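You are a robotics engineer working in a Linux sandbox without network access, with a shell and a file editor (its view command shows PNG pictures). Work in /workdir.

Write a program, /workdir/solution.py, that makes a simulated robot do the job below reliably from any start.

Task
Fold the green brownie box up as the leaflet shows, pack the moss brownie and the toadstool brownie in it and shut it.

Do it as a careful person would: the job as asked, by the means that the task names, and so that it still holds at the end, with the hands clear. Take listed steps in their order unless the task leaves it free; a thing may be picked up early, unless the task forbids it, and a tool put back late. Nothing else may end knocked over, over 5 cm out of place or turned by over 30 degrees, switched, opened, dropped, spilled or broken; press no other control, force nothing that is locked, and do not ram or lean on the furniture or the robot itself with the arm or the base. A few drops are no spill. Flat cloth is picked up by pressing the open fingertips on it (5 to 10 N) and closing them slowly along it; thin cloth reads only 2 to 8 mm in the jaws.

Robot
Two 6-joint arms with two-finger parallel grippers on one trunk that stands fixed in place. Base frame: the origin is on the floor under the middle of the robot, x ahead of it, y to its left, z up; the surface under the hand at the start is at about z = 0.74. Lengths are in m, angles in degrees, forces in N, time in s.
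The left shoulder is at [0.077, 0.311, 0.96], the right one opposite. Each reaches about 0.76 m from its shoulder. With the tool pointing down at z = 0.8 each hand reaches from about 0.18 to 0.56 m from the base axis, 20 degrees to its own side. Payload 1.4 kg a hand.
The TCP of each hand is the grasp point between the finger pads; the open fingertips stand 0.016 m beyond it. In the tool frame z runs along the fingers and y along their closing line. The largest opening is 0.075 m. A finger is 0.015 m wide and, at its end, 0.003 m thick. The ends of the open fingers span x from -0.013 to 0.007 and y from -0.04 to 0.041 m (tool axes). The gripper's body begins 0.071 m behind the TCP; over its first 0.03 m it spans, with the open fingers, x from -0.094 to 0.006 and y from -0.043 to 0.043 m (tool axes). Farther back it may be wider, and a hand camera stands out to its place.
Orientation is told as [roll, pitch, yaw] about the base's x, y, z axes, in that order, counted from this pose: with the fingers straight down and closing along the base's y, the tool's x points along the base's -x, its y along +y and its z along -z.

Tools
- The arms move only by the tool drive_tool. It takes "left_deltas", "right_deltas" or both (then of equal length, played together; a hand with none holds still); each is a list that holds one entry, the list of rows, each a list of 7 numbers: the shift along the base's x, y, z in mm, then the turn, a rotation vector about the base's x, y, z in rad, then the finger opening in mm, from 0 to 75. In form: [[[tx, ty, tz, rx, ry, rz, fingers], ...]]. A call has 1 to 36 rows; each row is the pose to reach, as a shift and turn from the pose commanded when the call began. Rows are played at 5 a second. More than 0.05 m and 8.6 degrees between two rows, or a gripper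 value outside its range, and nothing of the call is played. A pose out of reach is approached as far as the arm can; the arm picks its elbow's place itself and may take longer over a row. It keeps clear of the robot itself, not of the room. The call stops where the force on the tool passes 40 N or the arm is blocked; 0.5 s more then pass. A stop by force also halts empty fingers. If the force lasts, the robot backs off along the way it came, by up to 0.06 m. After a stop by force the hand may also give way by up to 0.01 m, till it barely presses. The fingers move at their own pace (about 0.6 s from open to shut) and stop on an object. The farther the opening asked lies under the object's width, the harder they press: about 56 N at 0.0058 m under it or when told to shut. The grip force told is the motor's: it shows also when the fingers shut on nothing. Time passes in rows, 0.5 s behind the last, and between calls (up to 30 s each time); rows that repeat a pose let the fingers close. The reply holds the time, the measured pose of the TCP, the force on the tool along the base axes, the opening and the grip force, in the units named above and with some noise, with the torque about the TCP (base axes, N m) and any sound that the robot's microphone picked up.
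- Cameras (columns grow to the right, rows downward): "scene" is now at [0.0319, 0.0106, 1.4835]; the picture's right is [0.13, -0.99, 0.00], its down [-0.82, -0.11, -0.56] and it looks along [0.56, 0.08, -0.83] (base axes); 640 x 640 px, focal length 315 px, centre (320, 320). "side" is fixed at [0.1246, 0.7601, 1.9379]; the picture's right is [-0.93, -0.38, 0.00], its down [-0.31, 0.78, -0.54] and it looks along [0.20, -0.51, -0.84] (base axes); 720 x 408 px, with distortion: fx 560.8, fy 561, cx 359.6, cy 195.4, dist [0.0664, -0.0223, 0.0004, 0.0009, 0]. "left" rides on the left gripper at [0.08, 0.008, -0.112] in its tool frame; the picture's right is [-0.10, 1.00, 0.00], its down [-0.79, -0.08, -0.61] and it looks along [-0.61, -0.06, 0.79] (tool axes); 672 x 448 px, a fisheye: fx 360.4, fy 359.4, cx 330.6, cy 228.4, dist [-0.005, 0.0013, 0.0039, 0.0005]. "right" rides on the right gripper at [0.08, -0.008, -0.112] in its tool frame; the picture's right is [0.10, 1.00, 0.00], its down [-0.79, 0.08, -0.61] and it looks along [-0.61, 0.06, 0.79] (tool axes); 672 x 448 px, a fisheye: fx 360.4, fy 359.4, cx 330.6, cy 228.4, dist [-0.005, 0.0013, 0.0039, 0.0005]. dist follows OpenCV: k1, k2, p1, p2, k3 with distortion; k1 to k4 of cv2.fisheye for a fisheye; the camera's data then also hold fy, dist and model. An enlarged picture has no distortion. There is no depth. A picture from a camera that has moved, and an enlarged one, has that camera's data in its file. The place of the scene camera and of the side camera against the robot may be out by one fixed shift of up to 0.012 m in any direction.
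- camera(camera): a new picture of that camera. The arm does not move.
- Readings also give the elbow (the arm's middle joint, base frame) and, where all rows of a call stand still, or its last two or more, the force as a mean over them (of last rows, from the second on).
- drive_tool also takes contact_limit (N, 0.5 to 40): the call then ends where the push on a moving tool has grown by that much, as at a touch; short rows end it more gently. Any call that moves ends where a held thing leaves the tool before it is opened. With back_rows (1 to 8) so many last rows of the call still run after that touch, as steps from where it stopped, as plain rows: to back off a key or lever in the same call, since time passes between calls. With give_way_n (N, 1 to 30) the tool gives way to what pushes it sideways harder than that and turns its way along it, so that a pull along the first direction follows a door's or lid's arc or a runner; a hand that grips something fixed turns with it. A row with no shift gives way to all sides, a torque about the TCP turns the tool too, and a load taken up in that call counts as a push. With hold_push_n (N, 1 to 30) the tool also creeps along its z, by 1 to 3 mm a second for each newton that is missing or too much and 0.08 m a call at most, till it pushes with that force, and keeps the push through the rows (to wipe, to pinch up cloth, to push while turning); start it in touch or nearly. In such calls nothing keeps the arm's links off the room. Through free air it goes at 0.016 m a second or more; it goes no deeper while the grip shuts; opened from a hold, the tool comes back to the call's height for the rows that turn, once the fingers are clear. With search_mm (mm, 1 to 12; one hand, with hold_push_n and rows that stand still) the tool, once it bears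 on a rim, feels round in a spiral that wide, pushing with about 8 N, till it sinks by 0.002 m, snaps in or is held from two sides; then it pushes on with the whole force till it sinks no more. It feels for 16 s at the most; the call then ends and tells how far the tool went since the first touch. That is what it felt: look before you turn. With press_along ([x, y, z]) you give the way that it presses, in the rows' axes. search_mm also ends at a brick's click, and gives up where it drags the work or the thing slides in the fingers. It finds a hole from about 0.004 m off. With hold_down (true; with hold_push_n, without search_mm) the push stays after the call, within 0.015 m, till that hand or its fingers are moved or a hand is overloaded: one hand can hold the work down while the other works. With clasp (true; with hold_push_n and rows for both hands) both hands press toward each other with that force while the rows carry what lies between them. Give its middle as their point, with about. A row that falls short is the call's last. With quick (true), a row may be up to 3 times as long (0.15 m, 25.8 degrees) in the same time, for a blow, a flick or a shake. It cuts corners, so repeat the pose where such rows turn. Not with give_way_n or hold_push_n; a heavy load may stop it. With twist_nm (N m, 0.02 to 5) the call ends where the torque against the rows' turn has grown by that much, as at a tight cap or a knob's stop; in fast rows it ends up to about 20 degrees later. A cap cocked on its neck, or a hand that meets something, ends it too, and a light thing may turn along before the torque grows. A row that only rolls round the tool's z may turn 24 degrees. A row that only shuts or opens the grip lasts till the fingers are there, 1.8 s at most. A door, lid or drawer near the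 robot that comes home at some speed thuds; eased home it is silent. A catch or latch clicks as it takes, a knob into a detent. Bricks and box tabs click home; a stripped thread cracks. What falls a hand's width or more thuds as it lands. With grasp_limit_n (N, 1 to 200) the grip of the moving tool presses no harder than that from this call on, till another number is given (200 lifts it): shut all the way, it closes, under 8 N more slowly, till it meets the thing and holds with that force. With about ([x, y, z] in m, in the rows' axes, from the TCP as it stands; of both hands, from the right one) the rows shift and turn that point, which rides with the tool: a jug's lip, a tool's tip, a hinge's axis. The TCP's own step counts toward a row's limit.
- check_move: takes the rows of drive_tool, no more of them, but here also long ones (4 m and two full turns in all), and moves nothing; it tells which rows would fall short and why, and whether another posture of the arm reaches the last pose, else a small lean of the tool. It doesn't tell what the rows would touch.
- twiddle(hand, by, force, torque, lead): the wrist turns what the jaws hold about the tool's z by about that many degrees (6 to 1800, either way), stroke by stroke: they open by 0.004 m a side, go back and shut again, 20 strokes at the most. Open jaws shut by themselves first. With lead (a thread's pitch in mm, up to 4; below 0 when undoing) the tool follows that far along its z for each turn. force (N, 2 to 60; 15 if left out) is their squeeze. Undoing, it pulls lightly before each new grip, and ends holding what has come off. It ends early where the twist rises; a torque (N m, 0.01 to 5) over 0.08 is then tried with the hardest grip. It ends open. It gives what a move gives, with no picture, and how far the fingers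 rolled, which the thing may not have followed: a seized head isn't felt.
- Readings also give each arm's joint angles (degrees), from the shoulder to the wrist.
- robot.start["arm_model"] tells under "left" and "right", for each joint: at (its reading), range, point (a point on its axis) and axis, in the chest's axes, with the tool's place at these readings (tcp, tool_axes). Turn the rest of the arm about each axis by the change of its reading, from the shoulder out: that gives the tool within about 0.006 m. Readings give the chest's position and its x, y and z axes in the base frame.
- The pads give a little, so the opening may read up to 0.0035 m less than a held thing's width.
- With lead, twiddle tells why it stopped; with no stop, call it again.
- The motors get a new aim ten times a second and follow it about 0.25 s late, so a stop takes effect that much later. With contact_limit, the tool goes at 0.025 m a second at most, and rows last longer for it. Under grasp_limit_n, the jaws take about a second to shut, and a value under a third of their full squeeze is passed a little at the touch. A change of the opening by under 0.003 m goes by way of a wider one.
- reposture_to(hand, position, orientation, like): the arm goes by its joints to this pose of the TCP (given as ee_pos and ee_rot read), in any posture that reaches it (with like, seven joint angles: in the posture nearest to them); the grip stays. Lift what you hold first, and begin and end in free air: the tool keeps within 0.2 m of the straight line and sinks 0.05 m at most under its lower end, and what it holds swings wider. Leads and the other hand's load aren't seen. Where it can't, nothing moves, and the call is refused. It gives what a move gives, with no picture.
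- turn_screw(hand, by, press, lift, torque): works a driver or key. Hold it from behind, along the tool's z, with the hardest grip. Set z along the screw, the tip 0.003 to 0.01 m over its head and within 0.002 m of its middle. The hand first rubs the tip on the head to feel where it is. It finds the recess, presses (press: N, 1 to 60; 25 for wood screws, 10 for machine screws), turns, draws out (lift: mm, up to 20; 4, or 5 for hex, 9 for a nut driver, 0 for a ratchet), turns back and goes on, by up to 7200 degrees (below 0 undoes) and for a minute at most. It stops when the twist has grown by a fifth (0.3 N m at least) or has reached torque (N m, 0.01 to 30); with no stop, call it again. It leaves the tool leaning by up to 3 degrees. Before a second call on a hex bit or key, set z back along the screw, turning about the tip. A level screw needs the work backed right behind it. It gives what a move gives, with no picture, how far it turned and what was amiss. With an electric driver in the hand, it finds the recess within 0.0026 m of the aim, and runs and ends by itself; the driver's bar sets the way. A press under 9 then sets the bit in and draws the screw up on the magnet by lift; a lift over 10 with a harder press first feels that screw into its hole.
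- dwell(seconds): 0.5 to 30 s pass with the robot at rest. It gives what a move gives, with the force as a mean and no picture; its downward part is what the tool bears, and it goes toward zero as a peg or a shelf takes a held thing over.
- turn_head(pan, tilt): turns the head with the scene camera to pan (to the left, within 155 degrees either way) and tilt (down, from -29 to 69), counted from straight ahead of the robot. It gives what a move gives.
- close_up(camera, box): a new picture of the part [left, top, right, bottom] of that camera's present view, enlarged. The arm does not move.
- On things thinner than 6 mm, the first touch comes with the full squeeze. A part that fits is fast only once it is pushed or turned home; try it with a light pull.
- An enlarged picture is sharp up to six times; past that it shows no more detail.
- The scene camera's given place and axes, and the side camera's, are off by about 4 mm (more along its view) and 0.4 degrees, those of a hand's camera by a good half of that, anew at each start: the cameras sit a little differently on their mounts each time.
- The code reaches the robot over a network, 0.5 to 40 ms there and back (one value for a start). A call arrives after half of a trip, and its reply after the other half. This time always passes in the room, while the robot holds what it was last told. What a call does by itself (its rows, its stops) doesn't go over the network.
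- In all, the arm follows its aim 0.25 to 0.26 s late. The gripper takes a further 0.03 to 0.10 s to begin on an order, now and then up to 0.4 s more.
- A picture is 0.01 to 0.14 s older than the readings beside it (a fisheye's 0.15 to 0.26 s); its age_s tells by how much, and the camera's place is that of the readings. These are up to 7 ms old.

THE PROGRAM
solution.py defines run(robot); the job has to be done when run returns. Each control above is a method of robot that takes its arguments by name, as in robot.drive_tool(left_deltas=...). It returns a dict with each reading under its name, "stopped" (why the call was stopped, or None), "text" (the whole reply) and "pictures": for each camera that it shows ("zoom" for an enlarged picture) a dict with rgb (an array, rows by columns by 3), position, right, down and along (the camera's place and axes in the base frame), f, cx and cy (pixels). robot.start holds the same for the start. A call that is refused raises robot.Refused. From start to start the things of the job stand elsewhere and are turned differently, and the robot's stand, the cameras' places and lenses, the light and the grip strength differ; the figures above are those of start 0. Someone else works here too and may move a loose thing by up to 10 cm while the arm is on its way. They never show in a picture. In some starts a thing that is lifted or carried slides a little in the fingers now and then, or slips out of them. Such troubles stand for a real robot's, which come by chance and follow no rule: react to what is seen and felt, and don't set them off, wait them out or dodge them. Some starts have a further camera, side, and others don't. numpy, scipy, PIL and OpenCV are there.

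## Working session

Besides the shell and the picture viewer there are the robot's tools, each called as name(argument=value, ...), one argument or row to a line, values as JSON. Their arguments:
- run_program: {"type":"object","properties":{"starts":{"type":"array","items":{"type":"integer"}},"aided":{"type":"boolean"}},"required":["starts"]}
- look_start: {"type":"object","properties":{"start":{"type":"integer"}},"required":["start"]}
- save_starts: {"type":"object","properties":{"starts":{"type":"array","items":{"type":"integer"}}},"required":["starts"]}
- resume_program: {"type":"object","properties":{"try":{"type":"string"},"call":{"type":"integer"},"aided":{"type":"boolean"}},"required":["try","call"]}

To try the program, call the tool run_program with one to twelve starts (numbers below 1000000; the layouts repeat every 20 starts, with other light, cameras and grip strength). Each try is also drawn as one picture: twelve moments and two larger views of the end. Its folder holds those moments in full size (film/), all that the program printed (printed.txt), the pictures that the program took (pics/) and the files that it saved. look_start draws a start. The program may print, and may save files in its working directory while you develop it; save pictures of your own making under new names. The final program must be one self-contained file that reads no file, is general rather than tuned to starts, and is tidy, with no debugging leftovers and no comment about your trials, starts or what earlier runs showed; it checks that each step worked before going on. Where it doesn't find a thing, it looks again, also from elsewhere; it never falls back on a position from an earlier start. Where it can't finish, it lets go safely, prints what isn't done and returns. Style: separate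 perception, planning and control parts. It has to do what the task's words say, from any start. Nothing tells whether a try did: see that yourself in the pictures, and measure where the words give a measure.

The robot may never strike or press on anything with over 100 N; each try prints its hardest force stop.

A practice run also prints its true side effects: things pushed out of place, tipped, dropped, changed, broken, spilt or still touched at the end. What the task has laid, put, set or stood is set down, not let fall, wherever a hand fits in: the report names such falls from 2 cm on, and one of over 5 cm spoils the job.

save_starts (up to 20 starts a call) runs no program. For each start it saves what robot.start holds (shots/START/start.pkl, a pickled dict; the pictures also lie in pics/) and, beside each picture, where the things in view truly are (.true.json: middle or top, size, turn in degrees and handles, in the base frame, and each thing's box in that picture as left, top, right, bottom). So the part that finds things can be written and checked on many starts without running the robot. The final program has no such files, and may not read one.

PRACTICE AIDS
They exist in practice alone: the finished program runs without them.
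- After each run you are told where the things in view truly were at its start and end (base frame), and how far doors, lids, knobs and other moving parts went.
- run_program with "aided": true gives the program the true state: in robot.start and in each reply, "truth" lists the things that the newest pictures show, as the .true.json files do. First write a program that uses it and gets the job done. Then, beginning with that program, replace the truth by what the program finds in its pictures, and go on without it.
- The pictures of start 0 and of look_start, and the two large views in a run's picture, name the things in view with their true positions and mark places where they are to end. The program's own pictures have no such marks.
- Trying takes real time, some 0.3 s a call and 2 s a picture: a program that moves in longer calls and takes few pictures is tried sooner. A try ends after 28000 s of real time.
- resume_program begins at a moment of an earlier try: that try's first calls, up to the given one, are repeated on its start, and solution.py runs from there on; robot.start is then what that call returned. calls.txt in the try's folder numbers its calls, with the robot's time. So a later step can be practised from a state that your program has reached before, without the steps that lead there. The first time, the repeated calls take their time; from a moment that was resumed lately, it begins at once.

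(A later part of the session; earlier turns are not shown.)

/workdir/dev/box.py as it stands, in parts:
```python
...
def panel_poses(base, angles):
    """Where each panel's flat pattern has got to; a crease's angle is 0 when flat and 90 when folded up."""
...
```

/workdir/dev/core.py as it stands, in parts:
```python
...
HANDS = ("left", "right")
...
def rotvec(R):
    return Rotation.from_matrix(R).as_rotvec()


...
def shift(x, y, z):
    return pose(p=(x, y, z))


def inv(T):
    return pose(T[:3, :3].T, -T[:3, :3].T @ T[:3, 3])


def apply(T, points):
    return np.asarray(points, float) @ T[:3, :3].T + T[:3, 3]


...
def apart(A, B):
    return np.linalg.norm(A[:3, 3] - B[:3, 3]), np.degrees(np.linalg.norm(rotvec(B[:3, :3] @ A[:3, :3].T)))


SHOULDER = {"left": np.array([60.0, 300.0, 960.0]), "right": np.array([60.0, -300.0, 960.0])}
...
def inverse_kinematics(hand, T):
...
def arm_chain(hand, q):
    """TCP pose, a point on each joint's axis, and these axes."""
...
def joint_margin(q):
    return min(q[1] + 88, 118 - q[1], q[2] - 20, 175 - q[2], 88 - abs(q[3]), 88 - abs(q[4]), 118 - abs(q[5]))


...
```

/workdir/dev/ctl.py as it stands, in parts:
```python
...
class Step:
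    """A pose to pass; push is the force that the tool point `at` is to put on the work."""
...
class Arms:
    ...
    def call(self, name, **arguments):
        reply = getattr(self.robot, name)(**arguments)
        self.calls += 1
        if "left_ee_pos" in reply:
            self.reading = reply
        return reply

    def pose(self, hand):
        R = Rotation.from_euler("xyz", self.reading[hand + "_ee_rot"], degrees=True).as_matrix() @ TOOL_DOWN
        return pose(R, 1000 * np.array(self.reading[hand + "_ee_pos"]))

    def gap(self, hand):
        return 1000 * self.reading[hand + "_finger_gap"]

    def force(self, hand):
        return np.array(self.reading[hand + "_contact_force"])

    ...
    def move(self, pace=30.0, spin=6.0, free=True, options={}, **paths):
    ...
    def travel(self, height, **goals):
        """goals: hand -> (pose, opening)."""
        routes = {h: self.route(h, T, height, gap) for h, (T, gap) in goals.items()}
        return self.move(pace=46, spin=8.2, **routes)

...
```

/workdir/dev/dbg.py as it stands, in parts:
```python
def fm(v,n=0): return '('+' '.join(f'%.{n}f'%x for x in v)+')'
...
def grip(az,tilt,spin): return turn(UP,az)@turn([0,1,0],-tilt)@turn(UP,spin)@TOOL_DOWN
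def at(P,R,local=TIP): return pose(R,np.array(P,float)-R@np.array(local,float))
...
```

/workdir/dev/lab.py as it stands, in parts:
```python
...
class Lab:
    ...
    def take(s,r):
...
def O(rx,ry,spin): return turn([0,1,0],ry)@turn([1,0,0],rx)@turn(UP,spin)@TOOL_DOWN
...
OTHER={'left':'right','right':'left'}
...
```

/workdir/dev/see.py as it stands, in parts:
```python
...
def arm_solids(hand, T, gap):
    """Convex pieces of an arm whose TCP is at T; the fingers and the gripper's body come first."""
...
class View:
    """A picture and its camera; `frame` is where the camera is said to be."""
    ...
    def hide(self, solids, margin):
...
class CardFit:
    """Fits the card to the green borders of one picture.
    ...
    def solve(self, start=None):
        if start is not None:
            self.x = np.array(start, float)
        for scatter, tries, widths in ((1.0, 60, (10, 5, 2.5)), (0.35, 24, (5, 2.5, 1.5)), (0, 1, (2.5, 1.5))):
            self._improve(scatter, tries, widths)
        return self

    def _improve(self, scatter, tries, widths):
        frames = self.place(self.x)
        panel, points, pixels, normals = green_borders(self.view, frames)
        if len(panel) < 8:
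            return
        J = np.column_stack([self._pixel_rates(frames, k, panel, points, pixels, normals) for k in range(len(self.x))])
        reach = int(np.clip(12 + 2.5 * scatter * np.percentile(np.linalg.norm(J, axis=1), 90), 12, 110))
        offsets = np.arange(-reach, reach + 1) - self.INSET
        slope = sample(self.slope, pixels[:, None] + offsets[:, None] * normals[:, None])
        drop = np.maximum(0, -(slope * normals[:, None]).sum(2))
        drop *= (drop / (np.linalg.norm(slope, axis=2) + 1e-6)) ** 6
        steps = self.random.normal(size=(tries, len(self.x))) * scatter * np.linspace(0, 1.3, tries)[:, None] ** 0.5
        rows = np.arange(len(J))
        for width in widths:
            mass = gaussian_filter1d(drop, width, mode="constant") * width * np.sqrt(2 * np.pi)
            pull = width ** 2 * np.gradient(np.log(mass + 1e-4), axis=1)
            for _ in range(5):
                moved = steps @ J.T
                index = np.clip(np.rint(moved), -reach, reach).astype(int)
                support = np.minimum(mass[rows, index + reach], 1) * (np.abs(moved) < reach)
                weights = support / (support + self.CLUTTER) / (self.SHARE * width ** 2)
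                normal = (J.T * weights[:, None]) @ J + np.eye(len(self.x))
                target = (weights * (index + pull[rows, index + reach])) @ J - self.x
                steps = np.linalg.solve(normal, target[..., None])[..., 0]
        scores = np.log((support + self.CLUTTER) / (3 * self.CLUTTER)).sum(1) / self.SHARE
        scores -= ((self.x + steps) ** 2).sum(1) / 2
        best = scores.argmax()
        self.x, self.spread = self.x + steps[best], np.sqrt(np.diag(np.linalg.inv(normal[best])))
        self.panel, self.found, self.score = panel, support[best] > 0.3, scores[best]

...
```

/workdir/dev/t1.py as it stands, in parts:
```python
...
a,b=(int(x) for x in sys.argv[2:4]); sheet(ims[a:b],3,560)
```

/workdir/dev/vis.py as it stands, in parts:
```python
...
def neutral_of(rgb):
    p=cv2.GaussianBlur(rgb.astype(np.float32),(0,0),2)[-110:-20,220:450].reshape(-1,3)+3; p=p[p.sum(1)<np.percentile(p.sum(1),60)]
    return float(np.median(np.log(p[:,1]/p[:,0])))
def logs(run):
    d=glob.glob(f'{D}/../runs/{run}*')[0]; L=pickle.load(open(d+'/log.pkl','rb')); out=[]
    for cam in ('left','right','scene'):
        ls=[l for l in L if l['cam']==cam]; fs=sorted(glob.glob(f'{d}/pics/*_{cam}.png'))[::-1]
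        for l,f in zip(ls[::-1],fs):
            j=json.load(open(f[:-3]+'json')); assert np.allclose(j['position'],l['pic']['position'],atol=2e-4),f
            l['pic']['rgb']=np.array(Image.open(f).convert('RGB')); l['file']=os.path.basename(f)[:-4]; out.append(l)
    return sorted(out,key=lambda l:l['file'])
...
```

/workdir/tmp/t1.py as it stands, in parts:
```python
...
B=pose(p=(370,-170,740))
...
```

View /workdir/tmp/m.png

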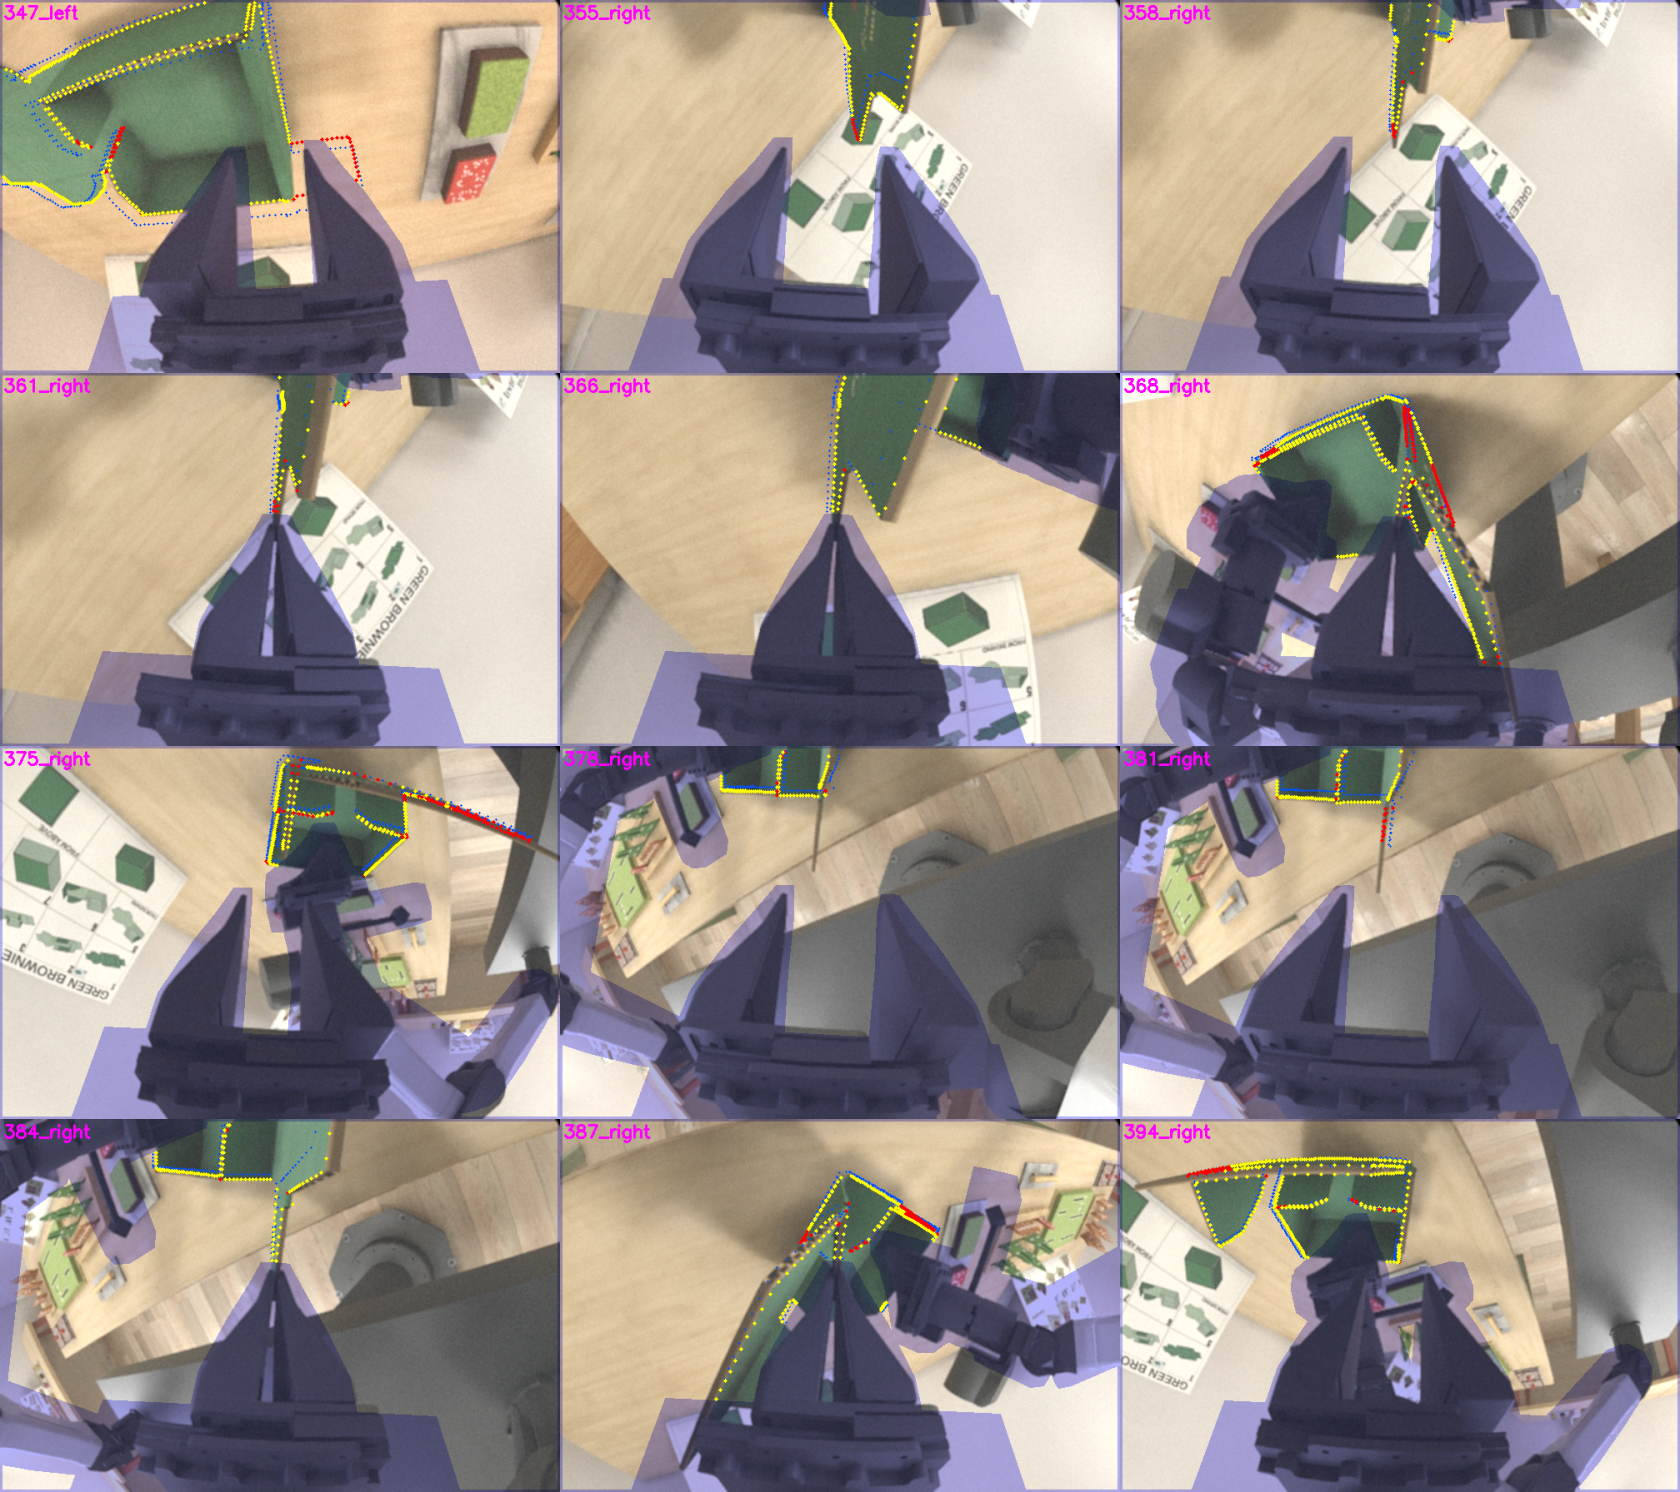

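```bash
cd /workdir/dev
cat > e22.py <<'EOF'
import pickle
def run(robot):
    s=Lab(robot); a=s.a; log=[]; rng=np.random.default_rng(1)
    def snap(cam,tag=''):
        a.call('dwell',seconds=0.5)
        r=a.call('camera',camera=cam); p=r['pictures'][cam]; s.take(r)
        log.append(dict(cam=cam,tag=tag,pic={k:v for k,v in p.items() if k!='rgb'},B=s.B,T={h:a.pose(h) for h in HANDS},gap={h:a.gap(h) for h in HANDS},aim=dict(a.aim),q={h:a.reading[h+'_joint angles'] for h in HANDS},force={h:a.force(h) for h in HANDS}))
    a.call('turn_head',pan=-8,tilt=62)
    for h in ('right','left'):
        a.travel(200,**{OTHER[h]:(at([260,420 if h=='right' else -440,920],grip(0,0,0)),75)}); snap('scene'); n=0
        while n<14:
            P=[rng.uniform(-70,70),rng.uniform(-150,100) if h=='right' else rng.uniform(-50,130),rng.uniform(60,120)]
            T=s.B@at(P,O(rng.uniform(-40,40),rng.uniform(-30,10),rng.uniform(-110,110)))
            if joint_margin(inverse_kinematics(h,T))<8 or apart(arm_chain(h,inverse_kinematics(h,T))[0],T)[0]>1: continue
            V=np.vstack(arm_solids(h,T,75)[:11])
            if V[:,0].min()<200 or V[:,2].min()<775: continue
            try: a.travel(100,**{h:(T,75)})
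            except Blocked as e: print('blocked',fm(P))
            snap(h); n+=1
            if n%4==0:
                a.move(**{h:[Step(shift(0,0,-15)@T)]}); snap(h,'down'); a.move(**{h:[Step(T)]}); snap(h,'up')
    pickle.dump(log,open('log.pkl','wb'))
EOF
cat > head.py <<'EOF'
import cv2
from scipy.ndimage import gaussian_filter1d
from scipy.spatial import ConvexHull
EOF
./mk.sh head.py core.py box.py ctl.py see.py dbg.py lab.py e22.py
```

```text
(no output)
```

run_program(
  starts=[22,33,44],
  aided=true,
)

```text
start 22: the program ran to its end; ended at 140 s after 127 calls; force stops 0; side effects: none; picture: runs/047_start22/film.png
truly, at the start (base frame, m): green brownie box middle [0.368, -0.106, 0.741], turned -179.0 degrees; moss brownie middle [0.259, 0.208, 0.758], turned -93.0 degrees; green brownie box inside top [0.368, -0.108, 0.743], turned -179.0 degrees; toadstool brownie middle [0.378, 0.202, 0.758], turned -93.0 degrees; green brownie box right side middle [0.265, -0.109, 0.741], turned to -0.0 degrees (shut 90.0, open 0.0); green brownie box right front ear middle [0.263, -0.011, 0.741], turned to -0.0 degrees (shut 90.0, open 0.0); green brownie box front wall middle [0.366, -0.003, 0.741], turned to -0.0 degrees (shut 90.0, open 0.0); green brownie box wall top middle [0.366, 0.032, 0.741], turned to -0.0 degrees (shut 90.0, open 0.0); green brownie box right back ear middle [0.268, -0.206, 0.741], turned to 0.0 degrees (shut 90.0, open 0.0); green brownie box back wall middle [0.371, -0.21, 0.741], turned to -0.0 degrees (shut 90.0, open 0.0); green brownie box left side middle [0.472, -0.104, 0.741], turned to -0.0 degrees (shut 90.0, open 0.0); green brownie box inner wall middle [0.365, 0.066, 0.741], turned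 to -0.0 degrees (shut 90.0, open 0.0); green brownie box left front ear middle [0.469, -0.006, 0.741], turned to -0.0 degrees (shut 90.0, open 0.0); marble brownie board middle [0.319, 0.205, 0.744], turned -93.0 degrees; green brownie box left back ear middle [0.474, -0.202, 0.741], turned to 0.0 degrees (shut 90.0, open 0.0); green brownie box lid middle [0.373, -0.308, 0.741], turned to -0.0 degrees (shut 90.0, open 0.0)
truly, at the end (base frame, m): green brownie box middle [0.368, -0.106, 0.741], turned -179.0 degrees; moss brownie middle [0.259, 0.208, 0.758], turned -93.0 degrees; green brownie box inside top [0.368, -0.108, 0.743], turned -179.0 degrees; toadstool brownie middle [0.378, 0.202, 0.758], turned -93.0 degrees; green brownie box left side middle [0.472, -0.104, 0.741], turned to -0.0 degrees (shut 90.0, open 0.0); green brownie box front wall middle [0.366, -0.003, 0.741], turned to -0.0 degrees (shut 90.0, open 0.0); green brownie box back wall middle [0.371, -0.21, 0.741], turned to -0.0 degrees (shut 90.0, open 0.0); green brownie box right side middle [0.265, -0.109, 0.741], turned to -0.0 degrees (shut 90.0, open 0.0); green brownie box left front ear middle [0.469, -0.006, 0.741], turned to -0.0 degrees (shut 90.0, open 0.0); green brownie box wall top middle [0.366, 0.032, 0.741], turned to -0.0 degrees (shut 90.0, open 0.0); green brownie box left back ear middle [0.474, -0.202, 0.741], turned to 0.0 degrees (shut 90.0, open 0.0); green brownie box right front ear middle [0.263, -0.011, 0.741], turned to -0.0 degrees (shut 90.0, open 0.0); green brownie box right back ear middle [0.268, -0.206, 0.741], turned to 0.0 degrees (shut 90.0, open 0.0); green brownie box inner wall middle [0.365, 0.066, 0.741], turned to -0.0 degrees (shut 90.0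, open 0.0); green brownie box lid flap middle [0.375, -0.401, 0.741], turned to -0.0 degrees (shut 90.0, open 0.0); green brownie box right lid wing middle [0.282, -0.313, 0.741], turned to 0.0 degrees (shut 90.0, open 0.0)
truly, parts that move: green brownie box right side turns from 90 (shut) to 0 (open) degrees: -0 at the start, -0 to -0 on the way, -0 at the end; green brownie box right front ear turns from 90 (shut) to 0 (open) degrees: -0 at the start, -0 to -0 on the way, -0 at the end; green brownie box front wall turns from 90 (shut) to 0 (open) degrees: -0 at the start, -0 to -0 on the way, -0 at the end; green brownie box wall top turns from 90 (shut) to 0 (open) degrees: -0 at the start, -0 to -0 on the way, -0 at the end; green brownie box right back ear turns from 90 (shut) to 0 (open) degrees: 0 at the start, 0 to 0 on the way, 0 at the end; green brownie box back wall turns from 90 (shut) to 0 (open) degrees: -0 at the start, -0 to -0 on the way, -0 at the end; green brownie box left side turns from 90 (shut) to 0 (open) degrees: -0 at the start, -0 to -0 on the way, -0 at the end; green brownie box inner wall turns from 90 (shut) to 0 (open) degrees: -0 at the start, -0 to -0 on the way, -0 at the end

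start 33: the program ran to its end; ended at 143 s after 127 calls; force stops 0; side effects: none; picture: runs/047_start33/film.png
truly, at the start (base frame, m): green brownie box middle [0.447, -0.144, 0.741], turned 179.0 degrees; moss brownie middle [0.452, 0.139, 0.758], turned -88.0 degrees; green brownie box inside top [0.447, -0.145, 0.743], turned 179.0 degrees; toadstool brownie middle [0.572, 0.142, 0.758], turned -88.0 degrees; green brownie box lid flap middle [0.44, -0.438, 0.741], turned to -0.0 degrees (shut 90.0, open 0.0); marble brownie board middle [0.512, 0.14, 0.744], turned -88.0 degrees; cottage fence middle [0.458, 0.325, 0.771], turned -90.0 degrees; green brownie box inner wall middle [0.452, 0.029, 0.741], turned to -0.0 degrees (shut 90.0, open 0.0); forked fir half middle [0.508, 0.308, 0.788], turned -90.0 degrees; green brownie box right lid wing middle [0.352, -0.346, 0.741], turned to 0.0 degrees (shut 90.0, open 0.0); wafer ridge roll middle [0.348, 0.37, 0.76], turned 0.0 degrees; green brownie box wall top middle [0.451, -0.006, 0.741], turned to -0.0 degrees (shut 90.0, open 0.0); marble wafer board middle [0.348, 0.37, 0.748], turned -90.0 degrees; green brownie box right front ear middle [0.347, -0.043, 0.741], turned to -0.0 degrees (shut 90.0, open 0.0); pointed fir half middle [0.558, 0.308, 0.792], turned -90.0 degrees; green brownie box lid middle [0.442, -0.345, 0.741], turned to -0.0 degrees (shut 90.0, open 0.0)
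truly, at the end (base frame, m): green brownie box middle [0.447, -0.144, 0.741], turned 179.0 degrees; moss brownie middle [0.452, 0.139, 0.758], turned -88.0 degrees; green brownie box inside top [0.447, -0.145, 0.743], turned 179.0 degrees; toadstool brownie middle [0.572, 0.142, 0.758], turned -88.0 degrees; green brownie box wall top middle [0.451, -0.006, 0.741], turned to -0.0 degrees (shut 90.0, open 0.0); green brownie box front wall middle [0.45, -0.04, 0.741], turned to -0.0 degrees (shut 90.0, open 0.0); green brownie box inner wall middle [0.452, 0.029, 0.741], turned to -0.0 degrees (shut 90.0, open 0.0); green brownie box left front ear middle [0.553, -0.049, 0.741], turned to -0.0 degrees (shut 90.0, open 0.0); green brownie box right front ear middle [0.347, -0.043, 0.741], turned to -0.0 degrees (shut 90.0, open 0.0); marble brownie board middle [0.512, 0.14, 0.744], turned -88.0 degrees; green brownie box left side middle [0.55, -0.146, 0.741], turned to -0.0 degrees (shut 90.0, open 0.0); green brownie box right side middle [0.344, -0.141, 0.741], turned to -0.0 degrees (shut 90.0, open 0.0); green brownie box right lid wing middle [0.352, -0.346, 0.741], turned to 0.0 degrees (shut 90.0, open 0.0); green brownie box back wall middle [0.445, -0.247, 0.741], turned to -0.0 degrees (shut 90.0, open 0.0); green brownie box left back ear middle [0.548, -0.244, 0.741], turned to 0.0 degrees (shut 90.0, open 0.0); green brownie box lid flap middle [0.44, -0.438, 0.741], turned to -0.0 degrees (shut 90.0, open 0.0)
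truly, parts that move: green brownie box lid flap turns from 90 (shut) to 0 (open) degrees: -0 at the start, -0 to -0 on the way, -0 at the end; green brownie box inner wall turns from 90 (shut) to 0 (open) degrees: -0 at the start, -0 to -0 on the way, -0 at the end; green brownie box right lid wing turns from 90 (shut) to 0 (open) degrees: 0 at the start, 0 to 0 on the way, 0 at the end; green brownie box wall top turns from 90 (shut) to 0 (open) degrees: -0 at the start, -0 to -0 on the way, -0 at the end; green brownie box right front ear turns from 90 (shut) to 0 (open) degrees: -0 at the start, -0 to -0 on the way, -0 at the end; green brownie box lid turns from 90 (shut) to 0 (open) degrees: -0 at the start, -0 to -0 on the way, -0 at the end; green brownie box left lid wing turns from 90 (shut) to 0 (open) degrees: 0 at the start, 0 to 0 on the way, 0 at the end; green brownie box front wall turns from 90 (shut) to 0 (open) degrees: -0 at the start, -0 to -0 on the way, -0 at the end

start 44: the program ran to its end; ended at 148 s after 127 calls; force stops 0; side effects: none; picture: runs/047_start44/film.png
truly, at the start (base frame, m): green brownie box middle [0.365, -0.176, 0.741], turned 171.0 degrees; moss brownie middle [0.345, 0.155, 0.758], turned -109.0 degrees; green brownie box inside top [0.364, -0.178, 0.743], turned 171.0 degrees; toadstool brownie middle [0.459, 0.117, 0.758], turned -109.0 degrees; marble brownie board middle [0.402, 0.136, 0.744], turned -109.0 degrees; green brownie box inner wall middle [0.392, -0.006, 0.741], turned to -0.0 degrees (shut 90.0, open 0.0); green brownie box wall top middle [0.387, -0.04, 0.741], turned to -0.0 degrees (shut 90.0, open 0.0); green brownie box right front ear middle [0.279,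 -0.063, 0.741], turned to -0.0 degrees (shut 90.0, open 0.0); green brownie box right side middle [0.263, -0.16, 0.741], turned to -0.0 degrees (shut 90.0, open 0.0); green brownie box front wall middle [0.381, -0.074, 0.741], turned to -0.0 degrees (shut 90.0, open 0.0); green brownie box right back ear middle [0.247, -0.256, 0.741], turned to 0.0 degrees (shut 90.0, open 0.0); green brownie box back wall middle [0.348, -0.278, 0.741], turned to -0.0 degrees (shut 90.0, open 0.0); green brownie box left side middle [0.467, -0.193, 0.741], turned to -0.0 degrees (shut 90.0, open 0.0); green brownie box left front ear middle [0.482, -0.096, 0.741], turned to -0.0 degrees (shut 90.0, open 0.0); green brownie box left back ear middle [0.451, -0.289, 0.741], turned to 0.0 degrees (shut 90.0, open 0.0); forked fir half middle [0.408, 0.358, 0.788], turned -90.0 degrees
truly, at the end (base frame, m): green brownie box middle [0.365, -0.176, 0.741], turned 171.0 degrees; moss brownie middle [0.345, 0.155, 0.758], turned -109.0 degrees; green brownie box inside top [0.364, -0.178, 0.743], turned 171.0 degrees; toadstool brownie middle [0.459, 0.117, 0.758], turned -109.0 degrees; green brownie box wall top middle [0.387, -0.04, 0.741], turned to -0.0 degrees (shut 90.0, open 0.0); green brownie box front wall middle [0.381, -0.074, 0.741], turned to -0.0 degrees (shut 90.0, open 0.0); green brownie box inner wall middle [0.392, -0.006, 0.741], turned to -0.0 degrees (shut 90.0, open 0.0); green brownie box left front ear middle [0.482, -0.096, 0.741], turned to -0.0 degrees (shut 90.0, open 0.0); green brownie box left side middle [0.467, -0.193, 0.741], turned to -0.0 degrees (shut 90.0, open 0.0); green brownie box right front ear middle [0.279, -0.063, 0.741], turned to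 -0.0 degrees (shut 90.0, open 0.0); green brownie box lid flap middle [0.318, -0.467, 0.741], turned to -0.0 degrees (shut 90.0, open 0.0); green brownie box right lid wing middle [0.243, -0.364, 0.741], turned to 0.0 degrees (shut 90.0, open 0.0); green brownie box lid middle [0.333, -0.375, 0.741], turned to -0.0 degrees (shut 90.0, open 0.0); marble brownie board middle [0.402, 0.136, 0.744], turned -109.0 degrees; green brownie box right side middle [0.263, -0.16, 0.741], turned to -0.0 degrees (shut 90.0, open 0.0); green brownie box left lid wing middle [0.421, -0.393, 0.741], turned to 0.0 degrees (shut 90.0, open 0.0)
truly, parts that move: green brownie box inner wall turns from 90 (shut) to 0 (open) degrees: -0 at the start, -0 to -0 on the way, -0 at the end; green brownie box wall top turns from 90 (shut) to 0 (open) degrees: -0 at the start, -0 to -0 on the way, -0 at the end; green brownie box right front ear turns from 90 (shut) to 0 (open) degrees: -0 at the start, -0 to -0 on the way, -0 at the end; green brownie box right side turns from 90 (shut) to 0 (open) degrees: -0 at the start, -0 to -0 on the way, -0 at the end; green brownie box front wall turns from 90 (shut) to 0 (open) degrees: -0 at the start, -0 to -0 on the way, -0 at the end; green brownie box right back ear turns from 90 (shut) to 0 (open) degrees: 0 at the start, 0 to 0 on the way, 0 at the end; green brownie box back wall turns from 90 (shut) to 0 (open) degrees: -0 at the start, -0 to -0 on the way, -0 at the end; green brownie box left side turns from 90 (shut) to 0 (open) degrees: -0 at the start, -0 to -0 on the way, -0 at the end
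```

```bash
cd /workdir/dev; sed -i "s/L=pickle.load(open(d+'\/log.pkl','rb')); out=\[\]/L=[l for l in pickle.load(open(d+'\/log.pkl','rb')) if l]; out=[]/" vis.py; python3 t1.py 047_start22,047_start33,047_start44 0 12 | cut -c1-130 | awk 'NR<=40'
```

```text
008_right  n155 in0.69 0.0s e (-5 1 3) w (1.3 -0.9 -1.0) s (0.8 1.6 1.2) dq (0.4 -1.6 3.0 -3.6 -0.2 -1.7) 
012_right  n205 in0.95 0.0s e (-3 2 -1) w (2.3 -1.4 -1.9) s (1.7 1.2 1.4) dq (0.2 -1.5 1.6 -1.9 0.8 -2.1) 
015_right  n192 in0.83 0.0s e (-4 1 -1) w (2.0 -1.1 -1.6) s (1.4 1.8 0.9) dq (0.2 -1.3 2.1 -2.1 0.5 -2.1) 
019_right  n264 in0.85 0.0s e (-3 -0 1) w (0.6 -1.1 -1.3) s (1.2 0.6 0.6) dq (-0.1 -1.7 2.1 -2.1 0.2 -1.4) 
022_right down n263 in0.86 0.0s e (-2 -0 1) w (0.6 -1.2 -1.3) s (1.0 0.6 0.5) dq (-0.1 -1.7 2.1 -2.1 0.2 -1.4) 
025_right up n261 in0.90 0.0s e (-3 -0 1) w (0.6 -1.1 -1.3) s (1.2 0.7 0.6) dq (-0.1 -1.7 2.2 -2.1 0.2 -1.4) 
029_right  n222 in0.84 0.0s e (-5 3 -4) w (2.4 -1.5 -1.8) s (1.2 1.9 1.7) dq (0.3 -1.5 2.0 -2.5 1.1 -2.0) 
032_right  n284 in0.86 0.0s e (-4 1 -0) w (1.3 -1.5 -1.7) s (1.1 0.9 0.7) dq (0.0 -2.0 2.7 -2.5 0.2 -1.8) 
036_right  n171 in0.88 0.0s e (-4 0 2) w (1.8 -0.4 -1.0) s (1.2 2.4 1.4) dq (0.3 -1.7 2.0 -1.8 0.1 -1.6) 
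040_right  n404 in0.91 0.1s e (-3 -0 -4) w (-0.0 -2.2 -1.3) s (0.6 0.5 0.7) dq (-0.4 -2.3 3.6 -3.9 0.3 -1.0) 
043_right down n368 in0.88 0.1s e (-3 0 -3) w (-0.0 -1.8 -1.4) s (0.5 0.5 0.7) dq (-0.4 -2.1 3.4 -3.6 0.2 -1.2) 
046_right up n402 in0.92 0.1s e (-3 -0 -4) w (0.0 -2.1 -1.3) s (0.7 0.5 0.7) dq (-0.4 -2.3 3.6 -3.8 0.3 -0.9) 
050_right  n256 in0.94 0.0s e (-3 0 -2) w (0.1 -1.9 -1.4) s (1.1 0.6 1.1) dq (-0.4 -2.2 3.2 -3.2 0.4 -1.0) 
053_right  n180 in0.96 0.0s e (-3 1 -1) w (1.6 -2.2 -1.5) s (1.7 1.2 1.3) dq (0.0 -2.1 3.2 -2.9 0.6 -1.8) 
057_right  n169 in0.84 0.0s e (-3 1 -3) w (2.2 -2.1 -1.5) s (2.8 1.4 2.2) dq (-0.0 -1.8 2.8 -2.7 0.9 -1.9) 
060_right  n297 in0.93 0.0s e (-3 3 1) w (1.6 -1.8 -1.3) s (1.3 1.3 0.8) dq (0.5 -2.2 3.5 -3.2 0.4 -1.8) 
064_right down n285 in0.94 0.0s e (-4 4 1) w (1.8 -1.7 -1.4) s (1.3 1.2 0.8) dq (0.5 -2.2 3.5 -3.1 0.6 -2.0) 
067_right up n293 in0.92 0.0s e (-2 2 -0) w (1.5 -1.8 -1.7) s (1.3 1.3 0.8) dq (0.3 -2.1 3.5 -3.2 0.4 -2.0) 
071_right  n131 in0.93 0.0s e (-4 0 -3) w (2.2 -1.5 -1.9) s (1.7 1.2 0.7) dq (-0.2 -1.4 2.1 -1.9 1.1 -2.0) 
075_right  n218 in0.76 0.0s e (-3 2 -2) w (0.9 -1.9 -1.5) s (1.4 1.0 0.7) dq (0.0 -2.1 3.4 -3.2 0.4 -1.6) 
082_left  n299 in0.86 0.0s e (1 -3 -5) w (0.8 -0.5 -0.8) s (1.2 0.8 0.8) dq (-0.6 1.1 -0.8 -0.1 0.8 -0.5) 
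086_left  n202 in0.87 0.0s e (2 -0 -7) w (0.8 -0.3 -0.5) s (0.8 0.9 0.5) dq (-0.1 1.2 -0.5 -0.5 0.6 -0.6) 
089_left  n345 in0.85 0.0s e (1 -2 -5) w (0.9 -0.6 -0.9) s (0.6 0.7 1.1) dq (-0.6 1.1 -0.5 -0.4 1.0 -0.5) 
093_left  n337 in0.84 0.0s e (4 2 -9) w (1.0 -1.0 -0.5) s (0.5 0.9 0.6) dq (0.1 1.0 -0.2 -0.6 1.4 -0.8) 
096_left down n295 in0.82 0.0s e (4 2 -9) w (0.9 -0.8 -0.4) s (0.5 0.9 0.6) dq (0.1 1.1 -0.1 -0.7 1.1 -0.6) 
099_left up n306 in0.83 0.0s e (3 2 -11) w (1.0 -0.8 -0.6) s (0.5 0.9 0.6) dq (0.1 1.2 -0.0 -0.8 1.2 -0.7) 
103_left  n355 in0.85 0.0s e (-1 -3 -5) w (0.8 -0.7 -0.7) s (1.0 0.6 1.0) dq (-0.7 0.7 -0.3 -0.5 1.1 -0.2) 
106_left  n230 in0.83 0.0s e (1 -1 -6) w (0.9 -0.3 -0.6) s (0.7 0.6 0.8) dq (-0.1 1.3 -0.4 -0.6 0.5 -0.8) 
110_left  n273 in0.87 0.0s e (-1 -3 -5) w (1.0 -0.7 -0.7) s (0.7 2.2 0.8) dq (-0.7 0.8 -0.3 -0.3 1.0 -0.6) 
114_left  n214 in0.87 0.0s e (2 -0 -7) w (0.7 -0.2 -0.6) s (0.9 0.8 0.7) dq (0.0 1.1 -0.1 -1.0 0.6 -0.7) 
117_left down n195 in0.86 0.0s e (3 -0 -7) w (0.6 -0.3 -0.5) s (0.8 0.6 0.7) dq (0.1 1.2 -0.2 -0.9 0.6 -0.6) 
120_left up n231 in0.88 0.0s e (3 -0 -8) w (0.6 -0.4 -0.6) s (0.8 0.8 0.6) dq (0.0 1.2 0.0 -1.3 0.7 -0.7) 
124_left  n203 in0.83 0.0s e (1 -3 -6) w (1.4 -0.4 -0.5) s (1.6 1.7 2.0) dq (-0.6 1.3 -1.6 1.0 1.2 -0.8) 
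127_left  n262 in0.95 0.0s e (1 -0 -7) w (1.0 -0.8 -0.5) s (0.9 1.0 0.5) dq (-0.4 1.2 -0.7 0.2 1.1 -0.7) 
131_left  n252 in0.95 0.0s e (0 -1 -7) w (1.5 -0.7 -0.9) s (1.1 1.4 0.6) dq (-0.3 1.4 -0.8 0.3 0.5 -1.3) 
134_left  n181 in0.89 0.0s e (1 -1 -8) w (0.8 -0.1 -0.6) s (1.2 1.2 1.1) dq (-0.1 1.5 -0.7 -0.2 0.4 -0.6) 
137_left down n171 in0.87 0.0s e (2 -0 -8) w (0.8 -0.2 -0.5) s (0.9 1.0 1.0) dq (-0.0 1.6 -0.8 -0.2 0.6 -0.4) 
141_left up n175 in0.87 0.0s e (2 -1 -9) w (0.6 -0.1 -0.5) s (1.2 1.2 1.2) dq (-0.0 1.6 -0.8 -0.4 0.4 -0.4) 
144_left  n183 in0.80 0.0s e (2 0 -8) w (0.8 0.0 -0.6) s (0.8 1.3 1.2) dq (0.1 1.3 -0.4 -0.5 0.3 -0.8) 
148_left  n229 in0.79 0.0s e (2 -2 -8) w (1.4 -0.6 -0.7) s (1.4 2.1 1.5) dq (-0.4 1.5 -1.3 0.4 1.2 -0.9) 
```

```bash
cd /workdir/dev; sed -i 's/self.x, self.spread = self.x + steps\[best\], np.sqrt(np.diag(np.linalg.inv(normal\[best\])))/self.x, self.covariance = self.x + steps[best], np.linalg.inv(normal[best])\n        self.spread = np.sqrt(np.diag(self.covariance))/' see.py
cat > t2.py <<'EOF'
from vis import *
from scipy.optimize import least_squares
def tw(x,c): return pose(Rotation.from_rotvec(np.radians(x[3:])).as_matrix(),c+x[:3])@shift(*-c)
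data={}
for run in ('047_start22','047_start33','047_start44'):
  for l in logs(run):
    h=l['cam']
    if h=='scene': continue
    v=View(l['pic'],neutral_of(l['pic']['rgb'])); T=l['T'][h]; o='left' if h=='right' else 'right'
    v.hide(arm_solids(h,T,l['gap'][h])[:9],3); v.hide(arm_solids(o,l['T'][o],l['gap'][o]),10)
    S=np.array([8,8,8,3,3,3.]); B=l['B']
    f=CardFit(v,lambda x:np.array(list(panel_poses(inv(tw(x*S,T[:3,3])@v.frame)@B,{}).values())),6).solve()
    H=(np.linalg.inv(f.covariance)-np.eye(6)*.999); x=np.linalg.solve(H,np.linalg.solve(f.covariance,f.x))*S
    C=np.linalg.inv(H)*np.outer(S,S)/4+np.diag([.4,.4,.4,.1,.1,.1])**2
    data.setdefault(run,[]).append((h,T,v.frame,B,x,np.linalg.cholesky(np.linalg.inv(C)).T))
pickle.dump(data,open('../tmp/cal.pkl','wb'))
def gravity(h,q):
    T,p,a=arm_chain(h,q); ms=[((p[1]+p[2])/2,1.3,1),((p[2]+p[3])/2,1.0,2),(p[4],.5,3),(apply(T,[-30,0,-100]),.8,5)]
    return sum(np.cross(a,c-p)@[0,0,-9.8*m]/1000*(np.arange(6)<=k) for c,m,k in ms)
for mode in ('joints','+mount','+flex','+base'):
  print(mode)
  for run,ds in data.items():
    sig=np.array([1,2,2,2,2,3]+[3,3,3,.4,.4,.4]+[1,1,1]+[3,3,3,.5,.5,.5],float)
    if mode=='joints': sig[6:]=1e-3
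    if mode=='+mount': sig[12:]=1e-3
    if mode=='+flex': sig[15:]=1e-3
    sig=np.r_[sig,sig,.4,.4,.4]
    def res(p,raw=False):
        u=p*sig; out=[]
        for h,T,F,B,x,W in ds:
            w=u[:21] if h=='left' else u[21:42]; q=inverse_kinematics(h,T)
            dq=w[:6]+np.r_[0,w[12:15],0,0]*gravity(h,q)*.3
            C=tw(np.r_[u[42:44],0,0,0,u[44]],B[:3,3])@tw(w[15:21],SHOULDER[h])@arm_chain(h,q+dq)[0]@inv(T)@F@tw(w[6:12],np.zeros(3))
            E=C@inv(F); y=np.r_[apply(E,T[:3,3])-T[:3,3],np.degrees(rotvec(E[:3,:3]))]
            out.append(y-x if raw else W@(y-x))
        return np.array(out) if raw else np.r_[np.ravel(out),p]
    r=least_squares(res,np.zeros(45)); u=r.x*sig; e=res(r.x,True)
    print(' ',run,'chi %.2f'%np.sqrt((r.fun**2).mean()),'rms',fm(np.sqrt((e**2).mean(0)),1))
    if mode in('+mount','+flex'):
        for w in (u[:21],u[21:42]): print('    dq',fm(w[:6],1),'mount',fm(w[6:9],1),fm(w[9:12],1),'flex',fm(w[12:15]*.3,2))
EOF
python3 t2.py
```

```text
joints
  047_start22 chi 2.19 rms (1.5 1.3 1.3 0.3 0.3 0.2)
  047_start33 chi 2.05 rms (1.2 1.6 1.1 0.3 0.2 0.2)
  047_start44 chi 2.81 rms (1.8 1.6 1.0 0.4 0.4 0.2)
+mount
  047_start22 chi 1.75 rms (1.2 1.1 1.0 0.3 0.3 0.2)
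    dq (0.3 0.6 0.4 -0.5 0.8 -0.5) mount (-0.9 0.8 3.4) (-0.0 -0.1 -0.1) flex (0.00 0.00 0.00)
    dq (0.3 -1.0 2.4 -3.4 0.5 -1.2) mount (-0.9 2.2 -2.5) (0.1 -0.0 0.0) flex (0.00 0.00 0.00)
  047_start33 chi 1.61 rms (0.8 1.1 0.7 0.2 0.2 0.2)
    dq (0.3 0.8 -0.3 0.2 -1.2 -1.5) mount (-1.9 3.2 -2.8) (-0.0 0.1 0.3) flex (0.00 0.00 0.00)
    dq (0.1 0.2 0.5 -0.3 -0.9 0.5) mount (0.1 2.6 0.5) (0.1 0.0 -0.0) flex (-0.00 0.00 0.00)
  047_start44 chi 2.30 rms (1.2 1.3 0.9 0.3 0.3 0.2)
    dq (1.3 0.3 0.8 1.9 -2.1 3.8) mount (0.7 -0.1 -2.5) (-0.5 -0.1 -0.2) flex (0.00 0.00 0.00)
    dq (-0.9 0.4 -0.1 1.8 1.6 -1.8) mount (1.7 0.2 -1.3) (-0.1 0.2 0.2) flex (0.00 0.00 0.00)
+flex
  047_start22 chi 1.59 rms (1.1 1.0 1.0 0.2 0.3 0.2)
    dq (0.3 -0.1 0.2 -0.3 0.7 -0.6) mount (-1.2 -0.1 4.3) (-0.1 -0.1 -0.0) flex (0.07 -0.02 0.51)
    dq (0.3 -2.1 1.7 -3.3 0.3 -1.4) mount (-1.3 1.5 -2.0) (0.2 0.1 0.1) flex (0.11 0.19 0.30)
  047_start33 chi 1.44 rms (0.7 1.1 0.7 0.2 0.2 0.2)
    dq (0.4 0.5 -1.3 0.2 -1.3 -1.5) mount (-2.1 2.4 -1.6) (0.0 0.2 0.3) flex (0.01 0.20 0.18)
    dq (0.1 -0.1 -0.9 -0.1 -0.9 0.5) mount (-0.0 1.7 1.4) (0.1 0.0 0.0) flex (0.03 0.26 0.47)
  047_start44 chi 1.88 rms (0.9 1.3 0.8 0.3 0.2 0.2)
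    dq (1.5 -0.3 -0.9 1.7 -2.2 3.8) mount (0.4 -0.1 -1.6) (-0.4 -0.0 -0.2) flex (0.04 0.42 0.03)
    dq (-0.9 -0.5 -1.4 2.4 1.6 -1.6) mount (2.0 -2.0 0.4) (-0.1 0.2 0.1) flex (0.11 0.21 1.09)
+base
  047_start22 chi 1.13 rms (0.6 0.8 0.7 0.2 0.2 0.1)
  047_start33 chi 1.18 rms (0.6 0.8 0.6 0.2 0.2 0.2)
  047_start44 chi 1.17 rms (0.7 0.7 0.8 0.2 0.2 0.2)
```

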